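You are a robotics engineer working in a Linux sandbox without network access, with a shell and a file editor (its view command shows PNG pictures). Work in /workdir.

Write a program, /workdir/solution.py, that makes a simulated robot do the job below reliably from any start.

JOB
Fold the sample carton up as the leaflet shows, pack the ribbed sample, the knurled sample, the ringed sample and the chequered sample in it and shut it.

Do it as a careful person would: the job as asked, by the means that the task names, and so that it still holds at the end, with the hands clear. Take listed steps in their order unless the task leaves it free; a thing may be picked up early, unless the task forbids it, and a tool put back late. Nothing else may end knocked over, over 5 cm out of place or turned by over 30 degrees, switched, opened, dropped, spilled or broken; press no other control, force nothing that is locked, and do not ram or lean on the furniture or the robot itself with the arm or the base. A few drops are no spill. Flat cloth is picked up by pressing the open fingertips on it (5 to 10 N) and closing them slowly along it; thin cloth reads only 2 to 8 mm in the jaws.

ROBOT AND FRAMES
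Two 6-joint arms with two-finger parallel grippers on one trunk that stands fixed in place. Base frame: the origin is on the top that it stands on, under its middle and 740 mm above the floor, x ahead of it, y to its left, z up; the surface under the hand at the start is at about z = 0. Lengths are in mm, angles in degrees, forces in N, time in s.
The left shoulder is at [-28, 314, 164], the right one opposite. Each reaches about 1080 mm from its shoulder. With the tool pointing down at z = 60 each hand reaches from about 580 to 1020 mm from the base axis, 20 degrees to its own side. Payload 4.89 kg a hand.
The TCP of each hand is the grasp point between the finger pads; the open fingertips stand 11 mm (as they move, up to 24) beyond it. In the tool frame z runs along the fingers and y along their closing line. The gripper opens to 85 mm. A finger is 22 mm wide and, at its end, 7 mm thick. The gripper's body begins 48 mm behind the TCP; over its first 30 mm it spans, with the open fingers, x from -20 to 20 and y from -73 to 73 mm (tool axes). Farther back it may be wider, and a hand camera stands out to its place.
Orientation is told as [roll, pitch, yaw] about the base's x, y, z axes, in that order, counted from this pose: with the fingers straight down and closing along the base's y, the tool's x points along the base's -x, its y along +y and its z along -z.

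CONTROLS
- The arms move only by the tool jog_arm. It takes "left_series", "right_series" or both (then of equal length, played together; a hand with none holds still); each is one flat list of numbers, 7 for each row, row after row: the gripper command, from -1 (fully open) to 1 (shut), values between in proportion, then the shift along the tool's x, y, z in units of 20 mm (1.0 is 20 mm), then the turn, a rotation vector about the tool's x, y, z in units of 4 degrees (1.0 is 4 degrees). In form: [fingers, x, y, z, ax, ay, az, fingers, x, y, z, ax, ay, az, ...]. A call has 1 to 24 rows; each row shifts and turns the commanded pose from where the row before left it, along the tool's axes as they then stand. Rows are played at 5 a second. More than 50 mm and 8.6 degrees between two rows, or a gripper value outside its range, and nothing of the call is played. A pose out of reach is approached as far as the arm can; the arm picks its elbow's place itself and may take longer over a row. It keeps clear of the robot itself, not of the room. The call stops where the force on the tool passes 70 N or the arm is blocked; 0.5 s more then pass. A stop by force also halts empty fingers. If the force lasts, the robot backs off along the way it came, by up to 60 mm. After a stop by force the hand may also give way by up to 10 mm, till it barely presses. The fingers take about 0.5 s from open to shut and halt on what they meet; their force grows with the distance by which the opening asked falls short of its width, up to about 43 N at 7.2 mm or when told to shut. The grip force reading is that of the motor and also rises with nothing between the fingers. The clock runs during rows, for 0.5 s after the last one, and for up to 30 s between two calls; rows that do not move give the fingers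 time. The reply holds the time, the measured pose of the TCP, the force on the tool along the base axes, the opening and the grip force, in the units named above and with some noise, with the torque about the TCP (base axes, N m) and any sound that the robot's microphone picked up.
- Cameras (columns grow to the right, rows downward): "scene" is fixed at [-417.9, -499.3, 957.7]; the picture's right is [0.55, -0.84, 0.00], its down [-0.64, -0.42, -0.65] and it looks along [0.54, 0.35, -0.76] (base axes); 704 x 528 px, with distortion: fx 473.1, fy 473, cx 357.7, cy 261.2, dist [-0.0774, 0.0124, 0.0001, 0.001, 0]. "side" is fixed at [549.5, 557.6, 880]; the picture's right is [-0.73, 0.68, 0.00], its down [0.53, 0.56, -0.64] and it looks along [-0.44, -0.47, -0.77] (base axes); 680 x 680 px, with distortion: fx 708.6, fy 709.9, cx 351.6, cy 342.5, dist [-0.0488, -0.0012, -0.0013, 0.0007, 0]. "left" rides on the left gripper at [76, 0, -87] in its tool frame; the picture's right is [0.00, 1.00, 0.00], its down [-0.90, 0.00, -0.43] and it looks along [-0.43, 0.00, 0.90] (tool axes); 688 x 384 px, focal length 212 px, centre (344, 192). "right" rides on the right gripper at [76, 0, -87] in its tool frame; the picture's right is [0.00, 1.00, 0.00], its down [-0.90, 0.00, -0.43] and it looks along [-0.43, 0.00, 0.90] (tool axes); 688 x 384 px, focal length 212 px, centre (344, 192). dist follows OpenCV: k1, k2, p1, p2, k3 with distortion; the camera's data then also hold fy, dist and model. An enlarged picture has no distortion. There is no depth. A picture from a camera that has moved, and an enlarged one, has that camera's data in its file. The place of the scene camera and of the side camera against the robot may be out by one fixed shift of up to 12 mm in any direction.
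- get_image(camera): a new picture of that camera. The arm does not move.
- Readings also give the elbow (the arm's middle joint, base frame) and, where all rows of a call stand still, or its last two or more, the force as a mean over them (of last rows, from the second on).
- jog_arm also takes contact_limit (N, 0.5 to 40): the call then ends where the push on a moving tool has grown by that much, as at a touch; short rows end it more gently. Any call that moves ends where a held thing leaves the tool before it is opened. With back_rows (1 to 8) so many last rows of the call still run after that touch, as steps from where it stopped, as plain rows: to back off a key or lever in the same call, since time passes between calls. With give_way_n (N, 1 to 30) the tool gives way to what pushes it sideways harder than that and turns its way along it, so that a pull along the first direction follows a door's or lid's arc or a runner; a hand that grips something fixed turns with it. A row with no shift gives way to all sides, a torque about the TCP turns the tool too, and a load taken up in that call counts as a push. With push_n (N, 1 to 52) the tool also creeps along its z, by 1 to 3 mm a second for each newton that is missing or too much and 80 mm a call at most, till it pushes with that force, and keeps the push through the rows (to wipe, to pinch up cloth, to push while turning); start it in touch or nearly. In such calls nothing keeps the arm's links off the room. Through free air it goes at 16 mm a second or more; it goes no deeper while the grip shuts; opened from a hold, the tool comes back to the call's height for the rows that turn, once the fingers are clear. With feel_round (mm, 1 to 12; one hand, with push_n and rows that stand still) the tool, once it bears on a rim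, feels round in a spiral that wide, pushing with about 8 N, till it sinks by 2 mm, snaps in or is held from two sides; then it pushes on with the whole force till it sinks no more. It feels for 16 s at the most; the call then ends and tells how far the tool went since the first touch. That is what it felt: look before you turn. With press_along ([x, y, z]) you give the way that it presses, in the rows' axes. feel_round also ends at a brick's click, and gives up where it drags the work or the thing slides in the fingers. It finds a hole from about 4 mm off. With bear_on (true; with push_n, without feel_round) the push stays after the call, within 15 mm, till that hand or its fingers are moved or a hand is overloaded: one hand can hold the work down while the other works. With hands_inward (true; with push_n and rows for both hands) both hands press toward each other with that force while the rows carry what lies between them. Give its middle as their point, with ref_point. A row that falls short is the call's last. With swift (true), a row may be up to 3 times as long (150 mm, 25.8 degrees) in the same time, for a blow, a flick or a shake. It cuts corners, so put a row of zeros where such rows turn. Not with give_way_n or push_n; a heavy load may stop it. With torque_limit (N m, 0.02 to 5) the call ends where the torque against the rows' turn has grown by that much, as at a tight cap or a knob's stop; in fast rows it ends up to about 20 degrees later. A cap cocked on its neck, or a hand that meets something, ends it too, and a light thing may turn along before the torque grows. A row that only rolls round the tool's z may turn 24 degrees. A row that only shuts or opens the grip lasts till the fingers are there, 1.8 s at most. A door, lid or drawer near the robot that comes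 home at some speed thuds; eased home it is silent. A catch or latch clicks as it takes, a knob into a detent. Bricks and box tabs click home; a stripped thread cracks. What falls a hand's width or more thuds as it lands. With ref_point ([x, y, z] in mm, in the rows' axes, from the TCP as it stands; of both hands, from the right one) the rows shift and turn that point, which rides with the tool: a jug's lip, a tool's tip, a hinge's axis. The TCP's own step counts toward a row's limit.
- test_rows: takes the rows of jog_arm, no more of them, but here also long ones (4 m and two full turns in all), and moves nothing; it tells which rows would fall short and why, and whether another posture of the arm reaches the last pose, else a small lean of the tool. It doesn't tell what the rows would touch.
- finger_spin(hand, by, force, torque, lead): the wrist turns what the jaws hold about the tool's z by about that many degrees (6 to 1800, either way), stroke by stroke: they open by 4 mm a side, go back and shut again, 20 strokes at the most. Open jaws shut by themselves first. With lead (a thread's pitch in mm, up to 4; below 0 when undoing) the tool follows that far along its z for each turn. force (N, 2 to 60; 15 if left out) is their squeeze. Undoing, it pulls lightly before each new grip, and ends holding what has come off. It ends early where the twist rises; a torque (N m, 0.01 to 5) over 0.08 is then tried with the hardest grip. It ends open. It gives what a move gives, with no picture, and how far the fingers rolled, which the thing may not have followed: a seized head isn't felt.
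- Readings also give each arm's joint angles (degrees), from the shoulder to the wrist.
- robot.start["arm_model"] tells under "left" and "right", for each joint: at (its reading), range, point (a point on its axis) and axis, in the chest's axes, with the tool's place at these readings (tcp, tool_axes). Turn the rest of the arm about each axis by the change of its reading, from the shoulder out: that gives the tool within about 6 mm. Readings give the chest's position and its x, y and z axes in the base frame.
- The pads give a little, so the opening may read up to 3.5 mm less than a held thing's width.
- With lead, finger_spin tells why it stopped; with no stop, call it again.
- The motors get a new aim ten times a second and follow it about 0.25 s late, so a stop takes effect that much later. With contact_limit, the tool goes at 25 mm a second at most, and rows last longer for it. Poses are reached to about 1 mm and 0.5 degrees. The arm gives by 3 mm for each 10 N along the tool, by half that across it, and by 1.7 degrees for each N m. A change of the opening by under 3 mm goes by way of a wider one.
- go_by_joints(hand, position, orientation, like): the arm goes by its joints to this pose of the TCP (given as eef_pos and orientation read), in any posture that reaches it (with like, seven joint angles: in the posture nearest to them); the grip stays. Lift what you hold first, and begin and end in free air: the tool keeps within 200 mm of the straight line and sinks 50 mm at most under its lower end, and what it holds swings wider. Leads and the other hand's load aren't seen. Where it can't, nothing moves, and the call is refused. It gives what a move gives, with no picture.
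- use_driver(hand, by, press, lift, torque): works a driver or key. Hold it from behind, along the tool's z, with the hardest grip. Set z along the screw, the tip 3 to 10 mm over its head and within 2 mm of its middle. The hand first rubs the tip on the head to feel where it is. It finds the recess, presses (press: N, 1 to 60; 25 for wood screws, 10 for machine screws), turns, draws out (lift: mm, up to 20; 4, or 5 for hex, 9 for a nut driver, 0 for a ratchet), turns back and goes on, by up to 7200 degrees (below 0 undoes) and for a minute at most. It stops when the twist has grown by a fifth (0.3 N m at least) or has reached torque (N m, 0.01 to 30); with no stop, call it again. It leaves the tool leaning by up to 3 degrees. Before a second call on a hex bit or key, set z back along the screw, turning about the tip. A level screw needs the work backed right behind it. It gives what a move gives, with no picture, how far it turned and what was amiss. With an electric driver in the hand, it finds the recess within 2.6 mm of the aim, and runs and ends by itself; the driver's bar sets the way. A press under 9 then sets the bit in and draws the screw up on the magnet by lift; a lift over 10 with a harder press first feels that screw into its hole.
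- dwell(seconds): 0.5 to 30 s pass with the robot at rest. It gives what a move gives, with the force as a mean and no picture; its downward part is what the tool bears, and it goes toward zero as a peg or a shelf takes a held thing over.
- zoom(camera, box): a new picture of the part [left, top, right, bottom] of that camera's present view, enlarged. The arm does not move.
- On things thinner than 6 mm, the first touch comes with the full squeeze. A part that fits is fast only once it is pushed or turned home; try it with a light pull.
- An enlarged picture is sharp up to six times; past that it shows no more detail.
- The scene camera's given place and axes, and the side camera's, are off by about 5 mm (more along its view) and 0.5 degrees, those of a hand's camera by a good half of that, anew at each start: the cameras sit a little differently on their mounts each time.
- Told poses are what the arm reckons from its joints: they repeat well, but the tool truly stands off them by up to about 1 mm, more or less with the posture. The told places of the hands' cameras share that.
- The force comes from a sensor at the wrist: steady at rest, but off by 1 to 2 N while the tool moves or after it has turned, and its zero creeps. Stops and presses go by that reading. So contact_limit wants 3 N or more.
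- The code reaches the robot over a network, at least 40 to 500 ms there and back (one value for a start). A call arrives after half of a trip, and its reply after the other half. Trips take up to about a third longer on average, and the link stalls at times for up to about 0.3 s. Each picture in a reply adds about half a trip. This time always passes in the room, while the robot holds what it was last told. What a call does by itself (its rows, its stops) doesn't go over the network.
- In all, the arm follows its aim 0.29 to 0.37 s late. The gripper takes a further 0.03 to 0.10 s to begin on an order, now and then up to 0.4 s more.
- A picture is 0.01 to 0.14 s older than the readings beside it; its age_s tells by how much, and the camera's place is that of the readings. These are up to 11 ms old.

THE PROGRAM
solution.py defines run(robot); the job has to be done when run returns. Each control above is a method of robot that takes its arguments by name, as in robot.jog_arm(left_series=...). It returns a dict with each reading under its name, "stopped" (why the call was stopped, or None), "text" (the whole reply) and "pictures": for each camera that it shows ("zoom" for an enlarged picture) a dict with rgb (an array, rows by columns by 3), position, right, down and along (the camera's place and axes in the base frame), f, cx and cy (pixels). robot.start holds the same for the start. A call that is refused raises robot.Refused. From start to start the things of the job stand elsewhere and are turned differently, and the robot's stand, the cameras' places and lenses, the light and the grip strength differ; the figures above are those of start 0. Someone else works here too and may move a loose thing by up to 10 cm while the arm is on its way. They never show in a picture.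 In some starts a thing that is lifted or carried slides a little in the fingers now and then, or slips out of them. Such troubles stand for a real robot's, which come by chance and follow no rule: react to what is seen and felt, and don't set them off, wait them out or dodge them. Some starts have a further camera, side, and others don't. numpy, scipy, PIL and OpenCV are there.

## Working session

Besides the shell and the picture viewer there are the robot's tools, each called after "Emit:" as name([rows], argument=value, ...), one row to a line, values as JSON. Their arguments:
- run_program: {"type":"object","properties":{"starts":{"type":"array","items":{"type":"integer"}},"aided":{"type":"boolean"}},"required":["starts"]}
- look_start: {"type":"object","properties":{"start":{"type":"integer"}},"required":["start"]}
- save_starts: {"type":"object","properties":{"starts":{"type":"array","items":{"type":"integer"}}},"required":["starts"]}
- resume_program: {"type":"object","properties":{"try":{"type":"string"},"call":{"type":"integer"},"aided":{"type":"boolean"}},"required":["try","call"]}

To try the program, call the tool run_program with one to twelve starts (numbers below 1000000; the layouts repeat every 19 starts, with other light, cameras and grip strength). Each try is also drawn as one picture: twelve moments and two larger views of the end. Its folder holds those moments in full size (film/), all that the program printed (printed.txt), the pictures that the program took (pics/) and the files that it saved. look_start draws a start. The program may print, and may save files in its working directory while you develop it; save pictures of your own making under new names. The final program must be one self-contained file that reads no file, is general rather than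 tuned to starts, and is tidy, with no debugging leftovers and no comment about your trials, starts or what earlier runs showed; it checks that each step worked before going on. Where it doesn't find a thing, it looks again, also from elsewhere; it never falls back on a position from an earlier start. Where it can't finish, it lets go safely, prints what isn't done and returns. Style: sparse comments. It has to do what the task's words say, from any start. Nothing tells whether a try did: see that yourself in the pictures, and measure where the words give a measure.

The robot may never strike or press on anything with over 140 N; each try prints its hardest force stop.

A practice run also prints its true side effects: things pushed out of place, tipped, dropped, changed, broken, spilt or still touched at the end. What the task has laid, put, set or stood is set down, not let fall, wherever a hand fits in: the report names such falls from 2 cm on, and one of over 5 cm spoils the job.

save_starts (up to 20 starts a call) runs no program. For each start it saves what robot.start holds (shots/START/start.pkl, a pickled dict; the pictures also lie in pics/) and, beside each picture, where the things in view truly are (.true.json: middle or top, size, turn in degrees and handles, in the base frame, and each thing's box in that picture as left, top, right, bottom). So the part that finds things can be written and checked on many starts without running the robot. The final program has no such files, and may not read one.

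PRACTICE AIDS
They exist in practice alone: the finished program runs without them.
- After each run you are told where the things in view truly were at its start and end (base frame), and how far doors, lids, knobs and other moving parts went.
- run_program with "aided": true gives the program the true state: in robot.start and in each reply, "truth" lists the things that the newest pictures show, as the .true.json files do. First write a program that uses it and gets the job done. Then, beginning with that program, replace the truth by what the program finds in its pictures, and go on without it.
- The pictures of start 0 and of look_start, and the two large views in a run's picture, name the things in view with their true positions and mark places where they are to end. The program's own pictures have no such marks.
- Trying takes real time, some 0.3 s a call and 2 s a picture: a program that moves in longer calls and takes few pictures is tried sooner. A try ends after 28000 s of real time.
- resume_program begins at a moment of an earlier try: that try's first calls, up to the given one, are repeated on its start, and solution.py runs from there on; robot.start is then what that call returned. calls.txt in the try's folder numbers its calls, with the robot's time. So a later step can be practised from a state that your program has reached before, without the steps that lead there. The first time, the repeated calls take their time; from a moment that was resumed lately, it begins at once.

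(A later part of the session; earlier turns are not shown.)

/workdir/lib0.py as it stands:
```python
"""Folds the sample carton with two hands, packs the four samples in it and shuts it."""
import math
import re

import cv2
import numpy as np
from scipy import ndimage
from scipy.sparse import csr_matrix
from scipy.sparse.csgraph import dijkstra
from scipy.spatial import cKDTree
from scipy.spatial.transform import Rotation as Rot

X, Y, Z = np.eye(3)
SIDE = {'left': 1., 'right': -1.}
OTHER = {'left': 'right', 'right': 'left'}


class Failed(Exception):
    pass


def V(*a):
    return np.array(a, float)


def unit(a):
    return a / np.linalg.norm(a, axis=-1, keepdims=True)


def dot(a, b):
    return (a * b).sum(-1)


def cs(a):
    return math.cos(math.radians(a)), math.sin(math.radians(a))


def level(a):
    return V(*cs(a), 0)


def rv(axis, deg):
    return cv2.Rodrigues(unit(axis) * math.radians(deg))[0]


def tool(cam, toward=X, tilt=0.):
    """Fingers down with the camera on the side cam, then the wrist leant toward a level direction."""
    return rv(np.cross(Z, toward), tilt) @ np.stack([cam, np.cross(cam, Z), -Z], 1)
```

```bash
cd /workdir && cat act.py plan.py
```

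```text
PARK = {h: pose(V(400, 540 * s, 310), tool(-X)) for h, s in SIDE.items()}
SWERVES = [(high, level(a) * d + Z * z) for high, d, z in ((85, 0, 0), (85, 45, 0), (85, 100, 0), (170, 0, 0), (85, 90, 140), (265, 0, 0), (265, 80, 0))
           for a in range(0, 360 if d else 1, 45)]


class Cell(Hands):
    blocks = []
    holder = None
    loaded = None
    place = None
    shape = None

    def free(self, A, n=None):
        return np.min([A.room(), A.hand[:, 0, 0] + 85] + [block_gap(A.all, b) for b in self.blocks[:n]], 0)

    def room(self, h, path, other=None, carton=True):
        A = path.arm(h)
        r = [self.free(A)]
        if other is not None:
            r.append(gap(A.all, other.arm(OTHER[h]).all))
        if carton and self.place is not None:
            r.append(self.shape.gap(to_carton(self.place, A.end)) + 6)
            if self.loaded == h:
                r.append(self.shape.gap(to_carton(self.place, np.c_[path.tip + Z * 8, np.full(len(path), 30)][:, None])))
        return np.min(r, 0)

    def route(self, h, a, b, high, swerve):
        a1, b1 = (p.shifted(Z * max(0, high - p.tip[0, 2])) for p in (a, b))
        q = (a1 + b1).arm(h).q
        n = 2 + int(abs(q[1] - q[0]).max() / 7) + 3 * swerve.any()
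        P, R = arm_fk(h, np.linspace(q[0], q[1], n))
        w = np.linspace(a.w[0], b.w[0], n)
        tip = P + R[:, :, 2] * tip_z(w)[:, None] + np.sin(np.linspace(0, np.pi, n))[:, None] * swerve
        tip[:, 2] = np.maximum(tip[:, 2], high)
        near = Path(x for z in (12, 4, 1.5, 0) for x in b.shifted(Z * min(z, b1.tip[0, 2] - b.tip[0, 2])))
        return (a + a1 + Path(zip(tip, R, w))[1:] + near).dense()

    def best_route(self, h, a, b, other, carton=True):
        best = None
        for high, swerve in SWERVES:
            path = self.route(h, a, b, high, swerve)
            r = self.room(h, path, other, carton)
            gone = np.r_[0, np.cumsum(np.linalg.norm(np.diff(path.tip, axis=0), axis=1))]
            grace = np.maximum(12 - r[0] - gone / 12, (12 - r[-1] - (gone[-1] - gone) / 12) * (r[-1] > 0))
            score = (r + np.maximum(grace, 0)).min()
            if best is None or score > best[0]:
                best = score, path
            if score >= 10 or r[-1] < 0:
                break
        return best

    def arrange(self, goals):
        """Brings the hands to their goals, together if that is clear, else in turn, else by way of their rest."""
        options = []
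        if len(goals) == 2:
            routes = {h: self.best_route(h, self.at[h], g, None) for h, g in goals.items()}
            n = max(len(p) for _, p in routes.values())
            paths = {h: p[np.minimum(np.arange(n), len(p) - 1)] for h, (_, p) in routes.items()}
            A, B = (p.arm(h).all for h, p in paths.items())
            apart = gap(A, B)
            lagged = min(gap(A[1:], B[:-1]).min(), gap(A[:-1], B[1:]).min()) - 10
            options.append((min(lagged + max(0, 22 - min(apart[0], apart[-1])), *(s for s, _ in routes.values())), [paths]))
        moves, known = list(goals.items()), {}
        rests = [[], ['left'], ['right'], ['left', 'right'], ['right', 'left']]
        orders = [[(h, PARK[h]) for h in rest] + moves[::k] for rest in rests if not {self.holder, self.loaded} & {*rest} for k in (1, -1)]
        for order in orders:
            if options and options[-1][0] >= 8:
                break
            at, steps, score = dict(self.at), [], 99
            for h, g in order:
                key = id(at[h]), id(g), id(at[OTHER[h]])
                s, path = known[key] = known.get(key) or self.best_route(h, at[h], g, at[OTHER[h]])
                at[h], score = g, min(score, s)
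                steps.append({h: path})
            options.append((score, steps))
        score, steps = max(options, key=lambda o: o[0])
        if score < 5: print('ROOM', score)
        if score < -5:
            raise Failed('no clear way for the arms')
        for paths in steps:
            self.must({h: p[1:] + p[-1] for h, p in paths.items()}, carrying=bool(self.loaded))
            for h in paths:
                self.at[h] = self.read(h)

    def release(self):
        if self.holder:
            at = self.at[self.holder]
            self.must({self.holder: at.shifted(Z * 12 - at.R[0, :, 2] * 20)}, step=12)
            self.at[self.holder] = self.read(self.holder)
        self.holder = None

    def hold(self, h, force):
        self.still(h, 8, push_n=force, bear_on=True, press_along=self.down(h))
        self.holder = h

    def rise(self, h, z=85):
        self.must({h: self.at[h].shifted(Z * max(0, z - self.at[h].tip[0, 2]))})

    def bear(self, h, start, out, push):
        """From over the table, bears on a panel's edge near start; tells where the edge is."""
        near = start.shifted(out * 8)
        idle, dz = self.force(h), 0.
        for _ in range(4):
            dz -= 1.8
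            self.must({h: near.shifted(Z * dz)[[0, 0]]}, step=1.1)
            f = (self.force(h) - idle)[2]
            if f > 2:
                break
        dz += f / 3.5 + .2
        self.move(h, near.shifted(Z * dz))
        hit = not self.move(h, start.shifted(Z * dz - out * 6), step=2, contact_limit=3)
        felt = 0.
        for _ in range(4):
            self.move(h, self.at[h].shifted(out * (felt - push) / 3.8)[[0, 0]])
            felt = (self.force(h) - idle) @ out
            if felt > .8 * push:
                break
        print('  bear dz %.1f' % dz, hit, 'felt %.1f is' % felt, self.read(h).tip[0] - start.tip[0])
        return self.at[h].tip[0] - start.tip[0] + out * felt / 4, felt / 4


POSTS = ((0, 0, 47, 4, 75), (0, 0, 80, 70, 150), (-25, 0, 55, 150, 400), (60, 420, 78, 4, 400), (60, -420, 78, 4, 400))
HOLDS = [(tool(level(cam), level(way), tilt), tilt) for tilt in (0, 15, 30, 42) for way in range(0, 360 if tilt else 1, 45)
         for cam in range(0, 360, 90)]


FAR = [i for i in range(18) if i not in (0, 5)]


class Holds:
    """The ways a shut finger can press on the given spots without meeting a raised panel."""

    def __init__(self, spots, shapes):
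        holds = [(V(*s) - Z * tip_corner(R, -Z)[2], R, 0., k, tilt) for k, s in enumerate(spots) for R, tilt in HOLDS
                 if tilt < 40 or s[2] > 3]
        hands = Path(x[:3] for x in holds).arm('left').hand
        free = np.min([s.gap(hands[:, FAR]) - 6 for s in shapes] + [s.gap(hands + (0, 0, 8, 0)) for s in shapes], 0) > 4
        holds = [x for x, ok in zip(holds, free) if ok]
        self.spots, self.poses, self.balls = spots, Path(x[:3] for x in holds), hands[free]
        self.spot, self.tilt = np.array([x[3:] for x in holds]).T


class Task:
    """One fold: the paths that would do it, the spots that hold the carton meanwhile, the shapes it goes through."""

    def __init__(self, name, ways, shapes, then=(), then_args=()):
        self.name, self.shapes, self.then, self.then_args = name, shapes, then, then_args
        self.then_keys = then and Path(x for p in then for x in p)
        self.ways = sorted(ways, key=lambda w: w['cost'])
        for w in self.ways:
            path = w['path'].dense(60, 25)
            w['keys'] = path[np.unique(np.linspace(0, len(path) - 1, 12).astype(int))]
        self.keys = Path(x for w in self.ways for x in w['keys'])
        self.cuts = np.cumsum([0] + [len(w['keys']) for w in self.ways])
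        self.holds = Holds(sorted({s for w in self.ways for s in w['spots']}), shapes)

    def partners(self, way):
        """The holds that suit a way and keep clear of its hand."""
        if 'partners' not in way:
            i = np.flatnonzero(np.isin(self.holds.spot, [self.holds.spots.index(s) for s in way['spots']]))
            for hand in way['keys'].arm('left').hand:
                i = i[gap(self.holds.balls[i], hand) > 3]
            way['partners'] = i
        return way['partners']


def pinches(shape):
    """The ways the open fingers can straddle a raised wall to take the carton along."""
    walls = [(X * s * 82.5, Y) for s in (1, -1) if shape.folds.get(('side', s), 0) > 70]
    walls += [(Y * 83, X)] * (shape.folds.get('inner', 0) > 80)
    grips = Path((p + along * d + Z * 28, tool(along * cam, along, tilt), 36.)
                 for p, along in walls for d in (0, 32, -32) for cam in (1, -1) for tilt in (0, 15, -15, 30, -30))
    return grips[shape.gap(grips.arm('left').hand) > 0]


class Planner(Cell):
    def carton_room(self, shape, at):
        """How far the carton, at each of these places, keeps off the things and posts around it."""
        at = np.reshape(at, (-1, 3))
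        xy = (shape.rim[:, 0] + 1j * shape.rim[:, 1]) * np.exp(1j * np.radians(at[:, 2:])) + at[:, :1] + 1j * at[:, 1:2]
        z = shape.rim[:, 2]
        balls = np.stack([xy.real, xy.imag, z + 0 * xy.real, 0 * xy.real], -1).astype(np.float32)
        d = [block_gap(balls, b) for b in self.blocks] + [at[:, 0] - 5, 450 - xy.imag.max(1)]
        d += [abs(xy[:, (z > low) & (z < high)] - x - 1j * y).min(1, initial=999) - r for x, y, r, low, high in POSTS]
        return np.min(d, 0)

    def slides(self, a, b):
        n = 2 + int(max(np.hypot(*(b - a)[:2]) / 10, abs(b - a)[2] / 2))
        room = self.carton_room(self.shape, np.linspace(a, b, n))
        return room.min() >= min(7, room[0] - .5)

    def places(self):
        """The places that the carton can be slid to, nearest first, and the place before each on its way."""
        turns = np.arange(-20, 21) * 7.5 * bool(self.shape.raised)
        steps = np.stack(np.meshgrid(np.arange(-17, 18) * 20, np.arange(-19, 20) * 20, np.unique(turns)), -1).reshape(-1, 3)
        far = np.linalg.norm(steps * (1, 1, 2.5), axis=1)
        grid = self.place + steps[far.argsort()]
        keep = ((grid > (10, -40, -110)) & (grid < (340, 340, 60))).all(1)
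        keep[0] = True
        grid, far = grid[keep], np.sort(far)[keep]
        room = self.carton_room(self.shape, grid)
        grid = grid[room >= np.minimum(9, room[0] - .5 + far / 12)]
        a, b = cKDTree(grid / (20, 20, 7.5)).query_pairs(1.8, output_type='ndarray').T
        cost = np.linalg.norm((grid[a] - grid[b]) * (1, 1, 1.5), axis=1)
        far, before = dijkstra(csr_matrix((cost, (a, b)), (len(grid),) * 2), False, 0, True)
        order = far.argsort()[:np.isfinite(far).sum()]
        return grid, order[np.rint((grid[order, 2] - self.place[2]) / 7.5) % 2 == 0], before

    def effort(self, h, holds, q):
        cost = abs(q - self.at[h].arm(h).q).max(1) / 4 + holds.tilt / 3
        return cost - 25 * (self.holder == h) * self.stays(h, holds.poses.placed(self.place))

    def stays(self, h, poses):
        return (np.linalg.norm(poses.tip - self.at[h].tip, axis=1) < 9) & (abs(poses.R - self.at[h].R).max((1, 2)) < .08)

    def fit(self, task, at, need, cross):
        """The cheapest pair of way and hold with that much room, at one place of the carton."""
        found = []
        for W, H in (('left', 'right'), ('right', 'left')):
            A = task.keys.placed(at).arm(W)
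            room = np.minimum.reduceat(self.free(A), task.cuts[:-1])
            B = None
            for k in np.flatnonzero(room >= need):
                way, rows = task.ways[k], slice(task.cuts[k], task.cuts[k + 1])
                if abs(np.diff(A.q[rows], axis=0)).max() > 120:
                    continue
                if task.then and self.follow(task, way, W, at)[0] < need:
                    continue
                if B is None:
                    B = task.holds.poses.placed(at).arm(H)
                    held, cost = self.free(B), self.effort(H, task.holds, B.q)
                i = task.partners(way)
                crossed = (B.hand[:, -4, 1] - A.hand[rows, -4, 1].mean()) * SIDE[W]
                i = i[(held[i] >= need) & (crossed[i] < cross)]
                r = np.minimum(held[i], room[k])
                for balls in A.all[rows]:
                    r = np.minimum(r, gap(B.all[i], balls))
                    i, r = i[r >= need], r[r >= need]
                if len(i):
                    c = cost[i] + way['cost'] - 1.5 * np.minimum(r, 25) + abs(A.q[rows][0] - self.at[W].arm(W).q).max() / 8
                    c += np.clip(crossed[i] + 60, 0, 250) / 3
                    j = c.argmin()
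                    found.append((c[j], task, W, way, task.holds.poses[i[j]], r[j]))
                    if sum(f[2] == W for f in found) >= 4:
                        break
        for f in sorted(found, key=lambda f: f[0])[:3]:
            if self.reachable({f[2]: f[3]['path'][0].placed(at), OTHER[f[2]]: f[4].placed(at)}):
                return f

    def follow(self, task, way, W, at):
        """The best second part of a task for the hand that held the carton, and its room."""
        H = OTHER[W]
        B, stay = task.then_keys.placed(at).arm(H), way['stay'].placed(at).arm(W).all
        room = np.min([self.free(B)] + [gap(B.all, balls) for balls in stay], 0).reshape(len(task.then), -1).min(1)
        turn = abs(B.q - self.at[H].arm(H).q).max(1).reshape(len(task.then), -1)[:, 0]
        upright = task.then_keys.R[:, 2, 2].reshape(len(task.then), -1)[:, 0] ** 2
        return room.max(), (turn / 20 - np.minimum(room, 22) - 15 * upright).argsort()

    def reachable(self, goals):
        return any(all(self.best_route(h, PARK[h], goals[h], other, False)[0] > 6 for h, other in ((a, PARK[b]), (b, goals[a])))
                   for a, b in (('left', 'right'), ('right', 'left')))

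    def plan(self, tasks):
        """The nearest place of the carton at which one of the tasks can be done, and the way there."""
        tried = self.place[None], [0], None
        for need, cross, most in ((8, 60, 1), (14, 40, 260), (8, 60, 600), (4, 140, 600), (1, 500, 2000)):
            grid, order, before = tried = tried if most == 1 or tried[2] is not None else self.places()
            room = [np.min([self.carton_room(s, grid[order]) for s in t.shapes], 0) for t in tasks]
            fits = np.array(room) > np.where(np.array(order) > 0, 10, 3)
            for k in np.flatnonzero(fits.any(0))[:most]:
                found = [f for f in (self.fit(t, grid[order[k]], need, cross) for t, ok in zip(tasks, fits[:, k]) if ok) if f]
                if found:
                    way = [order[k]]
                    while way[0]:
                        way.insert(0, before[way[0]])
                    return min(found, key=lambda f: f[0])[1:], grid[way]
        raise Failed('the arms cannot get at the %s' % (tasks[0].name,))

    def straighten(self, way):
        """The same way of the carton in few legs and even steps."""
        out, i = [way[0]], 0
        while i < len(way) - 1:
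            j = max(j for j in range(i + 1, len(way)) if j == i + 1 or self.slides(way[i], way[j]))
            n = 1 + int(max(np.hypot(*(way[j] - way[i])[:2]) / 14, abs(way[j] - way[i])[2] / 3))
            out += list(np.linspace(way[i], way[j], n + 1)[1:])
            i = j
        return out

    def grip_for(self, way):
        """The hand and grip that take the carton farthest along its way, and how far."""
        grips = pinches(self.shape) if self.shape.raised else Holds(BASE_SPOTS, [self.shape]).poses
        found = []
        for h in SIDE:
            arms = [grips.placed(at).arm(h) for at in way]
            parked = PARK[OTHER[h]].arm(OTHER[h]).all
            room = np.array([np.minimum(self.free(A), gap(A.all, parked)) for A in arms])
            smooth = abs(np.diff([A.q for A in [arms[0]] + arms], axis=0)).max(2) < 40
            good = np.cumprod((room > 6) & smooth, 0)
            cost = -99 * good.sum(0) - np.minimum(np.where(good, room, 99).min(0), 25) - 60 * grips.R[:, 2, 2] ** 2
            cost += abs(arms[0].q - self.at[h].arm(h).q).max(1) / 10
            if not self.shape.raised:
                cost += np.linalg.norm(grips.tip[:, :2], axis=1) / 2
            found += [(cost[i], h, grips[i], good[:, i].sum()) for i in cost.argsort()[:6]]
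        for _, h, grip, n in sorted(found, key=lambda f: f[0]):
            if n > 1 and self.best_route(h, PARK[h], grip.placed(self.place), PARK[OTHER[h]], False)[0] > 4:
                return h, grip, n
        raise Failed('no hand can move the carton')

    def carry(self, way):
        """Slides the carton over the table: by a wall if one stands, else under a pressing finger."""
        way = self.straighten(way)
        h, grip, n = self.grip_for(way)
        self.release()
        above = grip.shifted(Z * (50 if self.shape.raised else 12))
        self.arrange({h: above.placed(self.place), OTHER[h]: PARK[OTHER[h]]})
        idle = self.force(h)[2]
        if self.shape.raised:
            thick = 10.5 if abs(grip.tip[0, 1] - 83) < 1 else 3
            held = pose(grip.tip[0], grip.R[0], thick - 3)
            self.must({h: (grip + held[[0, 0, 0]]).placed(self.place)}, step=20)
            print('  pinched', self.last[h + '_grip_width'])
        else:
            grip, held = grip.shifted(Z * 3), grip.shifted(-Z * 6)
            self.must({h: grip.placed(self.place)})
            self.must({h: held[[0, 0]].placed(self.place)}, step=1.2)
        self.must({h: Path(x for at in [*way[:n], way[n - 1]] for x in held.placed(at))})
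        print('  slid', self.force(h))
        self.place = way[n - 1]
        self.must({h: (grip[[0, 0]] + above).placed(self.place)})
        self.at[h] = self.read(h)

    def prepare(self, tasks):
        """Places the carton, holds it down and brings the other hand to the start of one of the tasks."""
        for _ in range(8):
            (task, W, way, hold, room), route = self.plan(tasks)
            print('plan', task.name, W, route[-1], 'cost %.0f room %.0f' % (way['cost'], room), len(route), 't %.0f' % self.last['time_s'])
            if len(route) == 1:
                break
            self.carry(route)
            self.locate()
        H, hold = OTHER[W], hold.placed(self.place)
        goals = {W: way['path'][0].placed(self.place)}
        if not (self.holder == H and self.stays(H, hold)[0]):
            self.release()
            goals[H] = hold.shifted(Z * 2.5)
        self.arrange(goals)
        if H in goals:
            self.hold(H, 40 if hold.tip[0, 2] < 30 else 20)
        return task, W, way

    def fold_panel(self, task, W, way, seconds=9):
        out, args = PANELS[task.name][2], way['args']
        d, over = self.bear(W, pry_path(*args).placed(self.place)[0], rv(Z, self.place[2]) @ out, 17)
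        fold = fold_path(*args, way['top']).placed(self.place).shifted(d)
        self.move(W, pry_path(*args, over).placed(self.place).shifted(d) + fold[0]); show(self, W, '  pried', KEY[task.name])
        self.move(W, fold[1:] + fold[[-1] * 2]); self.last = self.robot.dwell(seconds=seconds); show(self, W, '  over', KEY[task.name])
        self.move(W, fold[[-3, -5, -7, -8, -9]] + fold[-9].shifted(rv(Z, self.place[2]) @ out * 6 + Z * 50))

    def fold_ear(self, task, W, way):
        self.must({W: way['path'].placed(self.place)})

    def stand_front(self, task, W, way):
        (u, R), K = way['args'], 'fw wt iw ls lfe'
        args = V(u, 141.7, 1.5), Y, 3.8 + front_edge(u), R
        d, over = self.bear(W, pry_path(*args).placed(self.place)[0], rv(Z, self.place[2]) @ Y, 16)
        stand = stand_path(u, R).placed(self.place).shifted(d)
        pry = pry_path(*args, over, 45).placed(self.place).shifted(d)
        print('  front', u, R[:, 2], over)
        self.must({W: pry[:-2]}); show(self, W, '  pry', K)
        self.must({W: pry[-2:] + stand[0].shifted(Z * 3) + stand[0]}); show(self, W, '  rest', K)
        self.must({W: stand[1:6]}); show(self, W, '  stand', K)
        self.must({W: stand[6:11]}); show(self, W, '  stand', K)
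        self.must({W: stand[11:17]}); show(self, W, '  stand', K)
        self.must({W: stand[17:]}); show(self, W, '  rest', K)

    def roll_front(self, task, W, way):
        H, K, d = OTHER[W], 'fw wt iw ls lfe', 0 * Z
        roll = way['path'].placed(self.place)
        print('  way', way['path'].tip[0], way['path'].R[0, :, 0], 'hold', to_carton(self.place, self.at[H].tip[0]), rv(Z, -self.place[2]) @ self.at[H].R[0, :, 2])
        cuts = [1, 25, len(roll)]
        heard = ''
        for i, j in zip(cuts, cuts[1:]):
            self.must({W: roll[i:j]}); show(self, W, '  roll', K); heard += self.last.get('heard') or ''
        self.shape = self.shape.but(BOX)
        for dz in (2, 4, 6, 8, 10, 12):
            self.must({W: roll[[-1, -1]].shifted(-Z * dz)}, step=1.2); show(self, W, '  pull', K); heard += self.last.get('heard') or ''
        if heard.count('click') < 2:
            self.must({W: pose(roll.tip[-1], roll.R[-1], 13)[[0, 0]]})
            self.release()
            self.holder = W
            press = task.then[self.follow(task, way, W, self.place)[1][0]].placed(self.place).shifted(d)
            self.arrange({H: press})
            self.holder = None
            idle = self.force(H)[2]
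            for dz in range(8, 30, 3):
                self.must({H: press.shifted(-Z * dz)[[0, 0]]}, step=1.5); show(self, H, '  press', K)
                if self.force(H)[2] - idle > 36:
                    break
            self.must({H: press.shifted(Z * 10)})
        self.must({W: pose(roll.tip[-1], roll.R[-1], 34)[[0, 0, 0]]})
        self.must({W: self.at[W].shifted(-self.at[W].R[0, :, 2] * 60)}); show(self, W, '  free', K)

    def pack(self, foot, yaw, slots):
        """Sets the sample that stands at foot into one of the free slots."""
        self.release()
        found = []
        for h in SIDE:
            rest = PARK[OTHER[h]]
            options = [(k, tilt) for k in range(4) for tilt in (0, 15, -15, 30, -30)]
            picks = Path(x for k, tilt in options for x in sample_pose(foot, level(yaw + 90 * k), 1, tilt, 64.))
            A = picks.arm(h)
            room = np.minimum(self.free(A, 1), gap(A.all, rest.arm(OTHER[h]).all))
            for i, (k, tilt) in enumerate(options):
                for n, (p, across) in enumerate(slots):
                    for cam in (1, -1):
                        put = sample_pose(p + Z * 3, across, cam, tilt, 54.).placed(self.place)
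                        r = min(room[i], self.room(h, put, rest)[0], 20)
                        found.append((abs(tilt) / 2 + 6 * (k % 2) + 3 * n - 3 * r + abs(A.q[i] - put.arm(h).q).max() / 15, r, h, picks[i], put, n))
        _, r, h, pick, put, n = min(found, key=lambda f: f[0])
        print('plan pack', h, 'room %.0f' % r, n, pick.R[0, :, 2])
        self.arrange({h: pick.shifted(Z * 50), OTHER[h]: PARK[OTHER[h]]})
        held = pose(pick.tip[0], pick.R[0], 36.)
        self.must({h: pick.shifted(Z * 8) + pick.shifted(Z * 3) + pick[[0, 0]] + held[[0, 0, 0]]})
        self.must({h: held.shifted(Z * 80)}, step=25, carrying=True); show(self, h, '  lifted', 'x')
        self.loaded = h
        put = pose(put.tip[0], put.R[0], 36.)
        self.arrange({h: put.shifted(Z * 75)})
        self.must({h: put.shifted(Z * 8)[[0, 0]]}, step=18, carrying=True)
        self.move(h, put.shifted(-Z * 3), step=1.5, contact_limit=3, carrying=True); show(self, h, '  put %.1f' % (self.read(h).tip[0, 2] - put.tip[0, 2]), 'x')
        self.loaded = None
        free = pose(self.at[h].tip[0] + Z * .5, self.at[h].R[0], 54.)
        self.must({h: free[[0, 0, 0]] + free.shifted(Z * 75)}, step=25)
        del slots[n]

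    def raise_lid(self, task, W, way):
        path = way['path'].placed(self.place)
        self.must({W: path[1:5]}, step=20); show(self, W, '  pinch', 'lid bw llw rlw')
        self.must({W: path[5:26]}); show(self, W, '  up', 'lid bw llw rlw')
        self.last = self.robot.dwell(seconds=8)
        self.must({W: path[26:]}); show(self, W, '  free', 'lid bw llw rlw')

    def shut_lid(self, task, W, way):
        H, (u, R), K = OTHER[W], way['args'], 'lid bw lf llw rlw'
        lid = lambda angles: Path(x for a in angles for x in lid_pose(u, R, a)).placed(self.place)
        print('  hold', to_carton(self.place, self.at[H].tip[0]), rv(Z, -self.place[2]) @ self.at[H].R[0, :, 2], rv(Z, -self.place[2]) @ self.at[H].R[0, :, 0])
        for i, j in ((1, 10), (10, 17), (17, 20), (20, 22), (22, 30)):
            self.must({W: way['path'][i:j].placed(self.place)}); show(self, W, '  over', K)
        self.release(); show(self, W, '  let go', K)
        self.shape, self.holder = task.shapes[-1], W
        k = self.follow(task, way, W, self.place)[1][0]
        self.arrange({H: task.then[k][0].placed(self.place)})
        self.holder = None
        tuck = lambda angles: Path(x for a, f in angles for x in tuck_pose(*task.then_args[k], a, f)).placed(self.place)
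        print('  tuck', task.then_args[k][0], task.then_args[k][1][:, 2], u, R[:, 2])
        self.must({W: lid([58, 60, 62, 64, 66, 68, 68])}); show(self, W, '  low', K)
        self.must({H: tuck([(68, 25)]).shifted(Z * 8) + tuck((68, f) for f in (25, 40, 50, 58, 66, 74, 74))}); show(self, H, '  tuck', K)
        self.must({H: tuck((68, f) for f in (82, 90, 96, 102, 102))}); show(self, H, '  tuck', K); show(self, W, '  W', K)
        down = [70, 72, 74, 76, 78, 79, 79]
        self.must({W: lid(down), H: tuck((a, 102) for a in down)}); show(self, H, '  in', K)
        self.must({H: self.at[H].shifted(rv(Z, self.place[2]) @ Y * 20 + Z * 6)}, step=7); show(self, W, '  out', K)
        self.must({W: lid([82, 85, 88, 90, 92, 92])}); show(self, W, '  home', K)
        self.must({W: self.at[W].shifted(rv(Z, self.place[2]) @ -Y * 6) + self.at[W].shifted(-self.at[W].R[0, :, 2] * 70)}, step=10); show(self, W, '  off', K)
```

```bash
cd /workdir && cat dbg.py dry.py tmp/e_full.py vis.py mont.py last.sh layouts.py; ls bak shots/0 shots/0/pics; cat bak/lib0.py | sed -n 1,140p
```

```text
def pl(r):
    c,yaw,_=carton(r); return (c[0],c[1],yaw%360-180)
def show(b,h,tag,keys=None):
    a=angles(b.last)
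    if keys: a=' '.join(x for x in a.split() if x.split('=')[0] in keys.split())
    t=b.last['text']; snd=b.last.get('heard','')
    T=rv(Z,-b.place[2]); c=carton(b.last)
    print(tag,'t%.0f'%b.last['time_s'],'F',T@b.force(h),'e',T@(b.read(h).tip[0]-b.at[h].tip[0]),'w',b.last[h+'_grip_width'],c and '%d,%d,%d'%(c[0][0],c[0][1],c[1]%360-180),a,snd,*[l for l in t.split('\n') if not l.startswith(('left','right','chest','time','heard'))])
def shot(robot,cam,name,box=None):
    r = robot.zoom(camera=cam, box=box) if box else robot.get_image(camera=cam)
    cv2.imwrite(name + '.png', r['pictures']['zoom' if box else cam]['rgb'][:, :, ::-1]); return r
B6=[(453,102,-86,210,96.5,270,146),(310,-293,160,158,45,25,False)]
DRY=False
KEY={'flap':'lf','front':'fw wt iw lfe rfe ls rs'}
for s,c in ((1,'l'),(-1,'r')):
    KEY['side',s]=c+'s'; KEY['wing',s]=c+'lw'; KEY['ear',s,1]=c+'s '+c+'fe'; KEY['ear',s,-1]=c+'s '+c+'be'
def locate(self):
    if DRY: return
    r=self.last
    for cam in ('left','right','side','scene'):
        if carton(r): break
        r=self.robot.get_image(camera=cam)
    p=V(*pl(r)); print('  located',p,'off',p-self.place); self.place=p
Planner.locate=locate
LAYS=[((20.0, 165.0, -15.0), [(410.0, 188.0, -100.0, 210.0, 96.5, 270.0, 146.0), (199.1, -230.9, -154.9, 158.0, 45.0, 25.0, 0.0)]), ((167.0, 182.0, -30.0), [(478.0, 69.0, -104.0, 210.0, 96.5, 270.0, 146.0), (289.3, -255.1, -168.1, 158.0, 45.0, 25.0, 0.0)]), ((72.0, 180.0, -24.0), [(449.0, 85.0, -80.0, 210.0, 96.5, 270.0, 146.0), (287.6, -299.3, 29.4, 158.0, 45.0, 25.0, 0.0)]), ((35.0, 168.0, 4.0), [(425.0, 103.0, -81.0, 210.0, 96.5, 270.0, 146.0), (133.3, -263.7, 170.4, 158.0, 45.0, 25.0, 0.0)]), ((41.0, 228.0, 17.0), [(454.0, 117.0, -88.0, 210.0, 96.5, 270.0, 146.0), (213.1, -295.5, -77.3, 158.0, 45.0, 25.0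, 0.0)]), ((175.0, 230.0, -6.0), [(480.0, 76.0, -91.0, 210.0, 96.5, 270.0, 146.0), (166.0, -232.5, 148.5, 158.0, 45.0, 25.0, 0.0)]), ((210.0, 164.0, -1.0), [(453.0, 102.0, -86.0, 210.0, 96.5, 270.0, 146.0), (309.6, -293.2, 159.5, 158.0, 45.0, 25.0, 0.0)]), ((47.0, 225.0, -29.0), [(385.0, 34.0, -100.0, 210.0, 96.5, 270.0, 146.0), (130.7, -290.5, -8.8, 158.0, 45.0, 25.0, 0.0)]), ((89.0, 235.0, 25.0), [(400.0, 143.0, -83.0, 210.0, 96.5, 270.0, 146.0), (253.0, -264.9, 61.2, 158.0, 45.0, 25.0, 0.0)]), ((83.0, 182.0, -22.0), [(461.0, 125.0, -90.0, 210.0, 96.5, 270.0, 146.0), (298.6, -253.9, -164.5, 158.0, 45.0, 25.0, 0.0)]), ((80.0, 219.0, -2.0), [(443.0, 68.0, -72.0, 210.0, 96.5, 270.0, 146.0), (159.5, -274.2, 3.3, 158.0, 45.0, 25.0, 0.0)]), ((110.0, 233.0, -13.0), [(443.0, 93.0, -88.0, 210.0, 96.5, 270.0, 146.0), (290.3, -269.0, -28.8, 158.0, 45.0, 25.0, 0.0)]), ((72.0, 182.0, -12.0), [(492.0, 83.0, -75.0, 210.0, 96.5, 270.0, 146.0), (282.5, -291.5, 168.9, 158.0, 45.0, 25.0, 0.0)]), ((37.0, 165.0, -8.0), [(390.0, 105.0, -97.0, 210.0, 96.5, 270.0, 146.0), (206.3, -242.9, -26.3, 158.0, 45.0, 25.0, 0.0)]), ((15.0, 216.0, -7.0), [(437.0, 119.0, -100.0, 210.0, 96.5, 270.0, 146.0), (152.0, -231.7, -171.7, 158.0, 45.0, 25.0, 0.0)]), ((171.0, 216.0, 12.0), [(426.0, 121.0, -77.0, 210.0, 96.5, 270.0, 146.0), (230.2, -247.8, -3.5, 158.0, 45.0, 25.0, 0.0)]), ((102.0, 204.0, 11.0), [(453.0, 14.0, -99.0, 210.0, 96.5, 270.0, 146.0), (116.5, -241.1, -177.5, 158.0, 45.0, 25.0, 0.0)]), ((66.0, 236.0, 34.0), [(465.0, 109.0, -91.0, 210.0, 96.5, 270.0, 146.0), (291.6, -219.8, -160.2, 158.0, 45.0, 25.0, 0.0)]), ((29.0, 201.0, 11.0), [(450.0, 109.0, -78.0, 210.0, 96.5, 270.0, 146.0), (150.3, -244.8, 164.5, 158.0, 45.0, 25.0, 0.0)])]
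BOX={'front':90,'top':90,'inner':90,**{('side',s):90 for s in (1,-1)},**{('ear',s,t):87 for s in (1,-1) for t in (1,-1)}}
def begin(robot,lay=None):
    b=Planner(robot); b.shape=Shape({}); b.place=V(*pl(robot.start))
    b.blocks=(LAYS[lay] if lay is not None else min(LAYS,key=lambda l:np.abs(V(*l[0])-b.place).sum()))[1]
    if lay is None: b.must({h: b.at[h].shifted(Z*max(0,345-b.at[h].tip[0,2])) for h in SIDE})
    return b
import sys,pickle,numpy as np,json,glob
import solution as S
from scipy.spatial.transform import Rotation as Rot
class Fake:
    class Refused(Exception): pass
    def __init__(s,i):
        s.start=pickle.load(open(f'shots/{i}/start.pkl','rb')); s.r=dict(s.start); th={}
        for f in glob.glob(f'shots/{i}/pics/*.true.json'):
            for t in json.load(open(f))['things']: th[t['name']]=t
        s.start['truth']=s.r['truth']=list(th.values()); s.r['stopped']=None
    def jog_arm(s,**k):
        r=dict(s.r); r['stopped']=None
        for h in ('left','right'):
            a=k.get(h+'_series')
            if not a: continue
            p=np.array(r[h+'_eef_pos']); R=S.rpy2R(r[h+'_orientation']); a=np.reshape(a,(-1,7))
            for x in a:
                assert np.linalg.norm(x[1:4])<2.5 and np.linalg.norm(x[4:])<2.15
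                p=p+R@x[1:4]*20; R=R@Rot.from_rotvec(x[4:]*4,degrees=True).as_matrix()
            r[h+'_eef_pos']=list(p); r[h+'_orientation']=list(S.R2rpy(R)); r[h+'_grip_width']=round((1-x[0])*42.5,1)
        r['time_s']=round(r['time_s']+.2*max(len(k.get(h+'_series',[])) for h in ('left','right'))/7+.8,1); s.r=r; return r
    def get_image(s,camera): return s.start
    def zoom(s,camera,box): return dict(s.start,pictures={'zoom':s.start['pictures'][camera]})
    def dwell(s,seconds): return s.r
S.DRY=True
import os; f=Fake(int(sys.argv[1])); os.chdir('tmp'); S.run(f)
def lid_task(shape,name):
    return panel_task(shape,name,43,102,(0,30,-30),LID_SPOTS) if name=='flap' else panel_task(shape,name,43,158,(-232,-208,-256),LID_SPOTS)
def now(b,name):
    n={'side':'side','ear':'ear','wing':'lid wing'}
    return 99
def run(robot):
    b=begin(robot); things=parts(robot.start)
    todo=[1,-1]
    while todo:
        task,W,way=b.prepare([panel_task(b.shape,('side',s),50,153,(0,30,-30,60,-60),BASE_SPOTS) for s in todo])
        b.fold_panel(task,W,way); b.shape=b.shape.but({task.name:86,('ear',task.name[1],1):-10,('ear',task.name[1],-1):-10}); todo.remove(task.name[1]); show(b,W,'  done',KEY[task.name]); b.locate()
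    todo=[(s,t) for s in (1,-1) for t in (1,-1)]
    while todo:
        task,W,way=b.prepare([ear_task(b.shape,*k) for k in todo])
        b.fold_ear(task,W,way); b.shape=b.shape.but({task.name:85}); todo.remove(task.name[1:]); show(b,W,'  done',KEY[task.name]); b.locate()
    b.stand_front(*b.prepare([stand_task(b.shape)])); b.shape=b.shape.but({'front':17,'top':7,'inner':7}); b.locate()
    b.roll_front(*b.prepare([roll_task(b.shape)])); b.locate()
    todo=[('wing',1),('wing',-1),'flap']
    while todo:
        task,W,way=b.prepare([lid_task(b.shape,k) for k in todo])
        b.fold_panel(task,W,way,.5 if task.name=='flap' else 9); b.shape=b.shape.but({task.name:53 if task.name=='flap' else 93}); todo.remove(task.name); show(b,W,'  done',KEY[task.name]); b.locate()
    b.raise_lid(*b.prepare([lift_task(b.shape)])); b.shape=b.shape.but({'back':55}); b.locate()
    slots=list(SLOTS)
    for k in 'ribbed knurled ringed chequered'.split():
        t=things.get(k+' sample')
        if t: b.pack(V(*t['centre'][:2],7),t['yaw'],slots); b.locate()
    b.shut_lid(*b.prepare([shut_task(b.shape)]))
    b.arrange(PARK)
    r=shot(robot,'scene','r'); print(angles(r))
import numpy as np, cv2, pickle, math
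def project(p, P):
    d = np.asarray(P, float) - p['position']
    z = d @ p['along']; x = d @ p['right'] / z; y = d @ p['down'] / z
    if 'dist' in p and p.get('dist') is not None:
        k1, k2, p1, p2, k3 = p['dist']; r2 = x*x + y*y
        s = 1 + r2*(k1 + r2*(k2 + r2*k3))
        x, y = x*s + 2*p1*x*y + p2*(r2 + 2*x*x), y*s + p1*(r2 + 2*y*y) + 2*p2*x*y
    return np.stack([p['f']*x + p['cx'], p.get('fy', p['f'])*y + p['cy']], -1)
def rect(p, c, psi, z, u0, u1, v0, v1, s):
    """rows: u (down), cols: v (right)"""
    U, Vv = np.meshgrid(np.arange(u0, u1, 1/s), np.arange(v0, v1, 1/s), indexing='ij')
    cs, sn = math.cos(math.radians(psi)), math.sin(math.radians(psi))
    P = np.stack([c[0] + cs*U - sn*Vv, c[1] + sn*U + cs*Vv, np.full_like(U, z)], -1)
    m = project(p, P).astype(np.float32) - 0.5
    return cv2.remap(p['rgb'], m[..., 0], m[..., 1], cv2.INTER_CUBIC)
import sys, cv2, numpy as np, glob, os
# mont.py cols width files...
cols=int(sys.argv[1]); W=int(sys.argv[2]); g=[]
for f in sys.argv[3:]:
    im=cv2.imread(f); im=cv2.resize(im,(W,int(im.shape[0]*W/im.shape[1])),interpolation=cv2.INTER_AREA)
    cv2.putText(im,os.path.basename(f)[:-4],(4,16),0,0.55,(0,255,255),1,cv2.LINE_AA); g.append(im)
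rows=[]
for i in range(0,len(g),cols):
    r=g[i:i+cols]; H=max(x.shape[0] for x in r)
    r=[np.pad(x,((0,H-x.shape[0]),(0,0),(0,0))) for x in r]+[np.zeros((H,W,3),np.uint8)]*(cols-len(r))
    rows.append(np.hstack(r))
cv2.imwrite('/workdir/tmp/v.png',np.vstack(rows))
#!/bin/bash
ls -d /workdir/runs/* | sort | tail -1
import json, glob, numpy as np, math
LAY={}
for i in range(19):
    th={}
    for f in glob.glob(f'/workdir/shots/{i}/pics/*.true.json'):
        for t in json.load(open(f))['things']: th[t['name']]=t
    S=np.array([th[n+' sample']['centre'][:2] for n in ('ribbed','knurled','ringed','chequered')])
    d=S[0]-S[3]; d/=np.linalg.norm(d); c=S.mean(0)+1.5*d
    L=th['sample carton leaflet']; C=th['sample carton']
    LAY[i]=dict(carton=(C['centre'][0],C['centre'][1],(C['yaw']%360)-180),leaf=(L['centre'][0],L['centre'][1],L['yaw'],210,96.5,270,146),
       board=(c[0],c[1],math.degrees(math.atan2(d[1],d[0])),158,45,25,False),samples=S)
bak:
act.py
chk.py
chk2.py
core.py
dbg.py
dry.py
e.py
kin.py
layouts.py
lib0.py
model.py
mont.py
ops.py
plan.py
solution.py
vis.py

shots/0:
pics
start.pkl

shots/0/pics:
000_left.json
000_left.png
000_left.true.json
000_right.json
000_right.png
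000_right.true.json
000_scene.json
000_scene.png
000_scene.true.json
000_side.json
000_side.png
000_side.true.json
import math, re, time
import numpy as np, cv2
from scipy.sparse import csr_matrix
from scipy.sparse.csgraph import dijkstra
from scipy.spatial import cKDTree
from scipy.spatial.transform import Rotation as Rot

R0 = np.diag([-1., 1., -1.])
def rpy2R(o): return Rot.from_euler('xyz', o, degrees=True).as_matrix() @ R0
def R2rpy(R): return Rot.from_matrix(R @ R0).as_euler('xyz', degrees=True)
def rv(axis, deg):
    a = np.asarray(axis, float)
    return Rot.from_rotvec(a / np.linalg.norm(a) * math.radians(deg)).as_matrix()
def V(*a): return np.array(a, float)
np.set_printoptions(precision=1, suppress=True, linewidth=200)

class Bot:
    def __init__(s, robot):
        s.r = robot; s.last = robot.start; s.n = 0
        s.p = {}; s.R = {}; s.g = {}
        for h in ('left', 'right'):
            s.sync(h); s.g[h] = 1 - 2 * s.last[h + '_grip_width'] / 85
    def pose(s, h): return np.array(s.last[h + '_eef_pos']), rpy2R(s.last[h + '_orientation'])
    def sync(s, h): s.p[h], s.R[h] = s.pose(h)
    def rows(s, h, path):
        p, R = s.p[h], s.R[h]; out = []
        for q, Q, g in path:
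            out += [float(np.clip(g,-1,1)), *(R.T @ (q - p) / 20), *(np.degrees(Rot.from_matrix(R.T @ Q).as_rotvec()) / 4)]
            p, R = q, Q
        return [float(x) for x in out]
    def line(s, h, q=None, Q=None, g=None, step=40, ang=8, n=None, frm=None):
        p, R = frm[:2] if frm else (s.p[h], s.R[h])
        q = p if q is None else np.asarray(q, float); Q = R if Q is None else Q
        g = (frm[2] if frm else s.g[h]) if g is None else g
        w = Rot.from_matrix(R.T @ Q).as_rotvec()
        n = n or max(1, math.ceil(np.linalg.norm(q - p) / step), math.ceil(np.degrees(np.linalg.norm(w)) / ang))
        return [(p + (q - p) * k / n, R @ Rot.from_rotvec(w * k / n).as_matrix(), g) for k in range(1, n + 1)]
    def play(s, paths, **kw):
        n = max(len(v) for v in paths.values())
        paths = {h: v + [v[-1]] * (n - len(v)) for h, v in paths.items()}
        for i in range(0, n, 24):
            a = {h + '_series': s.rows(h, v[i:i + 24]) for h, v in paths.items()}
            s.last = s.r.jog_arm(**a, **kw); s.n += 1
            for h, v in paths.items(): s.p[h], s.R[h], s.g[h] = v[min(n, i + 24) - 1]
            if s.last['stopped']:
                print('STOP', s.last['stopped'])
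                for h in paths: s.sync(h)
                return False
        return True
    def go(s, h, q=None, Q=None, g=None, step=40, ang=8, n=None, **kw):
        return s.play({h: s.line(h, q, Q, g, step, ang, n)}, **kw)
    def st(s, h, tag=''):
        L = s.last; p, R = s.pose(h)
        print(tag, h, 't', L['time_s'], 'p', p, 'err', p - s.p[h], 'o', L[h + '_orientation'], 'F', L[h + '_wrist_force'], 'w', L[h + '_grip_width'], 'q', np.array(L[h + '_joint angles']))
    def shot(s, cam, name, box=None):
        r = s.r.zoom(camera=cam, box=box) if box else s.r.get_image(camera=cam)
        s.n += 1
        p = r['pictures']['zoom' if box else cam]
        cv2.imwrite(name + '.png', p['rgb'][:, :, ::-1])
        import pickle; pickle.dump((p, r.get('truth')), open(name + '.pkl', 'wb'))
        return r
def parts(r):
    return {t['name'].replace('sample carton ', ''): t for t in r.get('truth', [])}

def unit(a): a = np.asarray(a, float); return a / np.linalg.norm(a)
def frame(z, x):
    z = unit(z); x = unit(x - z * (z @ x))
    return np.stack([x, np.cross(z, x), z], 1)
def lean(toward, deg, cam):
    """fingers down, wrist leaning toward a level direction; camera on side cam"""
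    t = unit(toward); z = np.array([0, 0, -1.]) * math.cos(math.radians(deg)) - t * math.sin(math.radians(deg))
    return frame(z, np.asarray(cam, float))
def angles(r):
    return ' '.join('%s=%.0f' % (''.join(w[0] for w in k.split()) if k != 'lid' else k, t['now']) for k, t in sorted(parts(r).items()) if 'now' in t)
def carton(r):
    t = parts(r).get('sample carton')
    return (t['centre'], t['yaw'], t['tilt']) if t else None
```

View /workdir/start0/pics/000_scene.png

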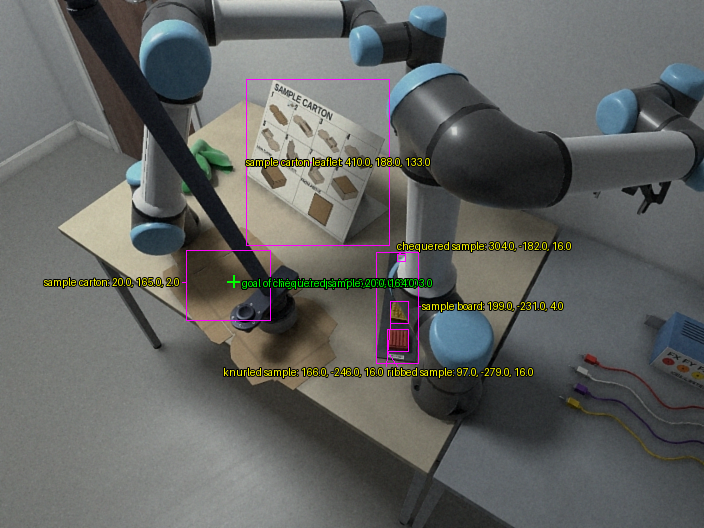

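```bash
cd /workdir && python3 -c "
import json
t=json.load(open('shots/1/pics/000_scene.true.json'))
for x in t['things']: print(x)
print(json.load(open('shots/1/pics/000_left.json')))
import pickle
s=pickle.load(open('shots/1/start.pkl','rb')); print(s.keys()); print({k:(v if k!='rgb' else v.shape) for k,v in s['pictures']['left'].items()})
"; ls runs | tail -12; ls runs/050*/; ls runs/050*/pics | head -20; tail -5 runs/050*/calls.txt
```

```text
{'name': 'sample carton', 'centre': [167.0, 182.0, 2.0], 'size': [163.0, 173.0, 3.0], 'yaw': 150.0, 'tilt': 0, 'foot_top_z': [0.0, 3.0], 'box': [306, 293, 437, 401]}
{'name': 'ribbed sample', 'centre': [179.0, -278.0, 16.0], 'size': [46.0, 46.0, 18.0], 'yaw': -75.0, 'tilt': 0, 'foot_top_z': [7.0, 25.0], 'box': [380, 182, 404, 200]}
{'name': 'sample carton inside', 'top': [166.0, 180.0, 3.0], 'size': [136.0, 136.0], 'yaw': 150.0}
{'name': 'knurled sample', 'centre': [254.0, -263.0, 16.0], 'size': [46.0, 46.0, 18.0], 'yaw': -80.0, 'tilt': 0, 'foot_top_z': [7.0, 25.0], 'box': [347, 185, 369, 201]}
{'name': 'ringed sample', 'centre': [328.0, -247.0, 16.0], 'size': [46.0, 46.0, 18.0], 'yaw': -76.0, 'tilt': 0, 'foot_top_z': [7.0, 25.0], 'box': [313, 186, 335, 203]}
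{'name': 'chequered sample', 'centre': [402.0, -231.0, 16.0], 'size': [46.0, 46.0, 18.0], 'yaw': -80.0, 'tilt': 0, 'foot_top_z': [7.0, 25.0], 'box': [285, 188, 301, 204]}
{'name': 'sample carton leaflet', 'centre': [478.0, 69.0, 133.0], 'size': [420.0, 193.0, 265.0], 'yaw': -104.0, 'tilt': 0, 'foot_top_z': [0.0, 265.0], 'box': [59, 99, 310, 382]}
{'name': 'sample carton left front ear', 'centre': [316.0, 227.0, 2.0], 'handles': [[318.0, 252.0, 2.0]], 'moves': 'turns', 'axis': [0.87, -0.49, 0.0], 'pivot': [302.0, 201.0, 2.0], 'now': -0.0, 'shut_open': [90.0, 0.0], 'box': [262, 336, 305, 374]}
{'name': 'sample carton left side', 'centre': [260.0, 129.0, 2.0], 'moves': 'turns', 'axis': [-0.49, -0.87, 0.0], 'pivot': [238.0, 142.0, 2.0], 'now': -0.0, 'shut_open': [90.0, 0.0], 'box': [282, 283, 368, 350]}
{'position': [481.1, 62.7, 371.3], 'right': [0.0006, 1.0, 0.0002], 'down': [0.9028, -0.0006, 0.43], 'along': [0.43, -0.0001, -0.9028], 'f': 212.2, 'cx': 344.0, 'cy': 192.0, 'age_s': 0.051}
dict_keys(['stopped', 'text', 'time_s', 'left_eef_pos', 'left_orientation', 'left_wrist_force', 'left_moment', 'left_grip_width', 'left_gripper_force', 'left_joint angles', 'left_elbow', 'right_eef_pos', 'right_orientation', 'right_wrist_force', 'right_moment', 'right_grip_width', 'right_gripper_force', 'right_joint angles', 'right_elbow', 'chest position', 'chest axes', 'pictures', 'arm_model'])
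{'position': array([481.1,  62.7, 371.3]), 'right': array([6.e-04, 1.e+00, 2.e-04]), 'down': array([ 9.028e-01, -6.000e-04,  4.300e-01]), 'along': array([ 4.300e-01, -1.000e-04, -9.028e-01]), 'f': 212.2, 'cx': 344.0, 'cy': 192.0, 'age_s': 0.051, 'rgb': (384, 688, 3)}
041_start1
042_start1
043_start1
044_start1
045_start1
046_start1
047_start1
048_start1
049_start1
050_start1
051_start1
052_start1
calls.txt
film
film.png
pics
printed.txt
r.png
solution.py
271_scene.json
271_scene.png
222 672.3 s jog_arm
223 674.6 s jog_arm
224 680.9 s jog_arm
225 685.6 s jog_arm
226 685.7 s get_image
```

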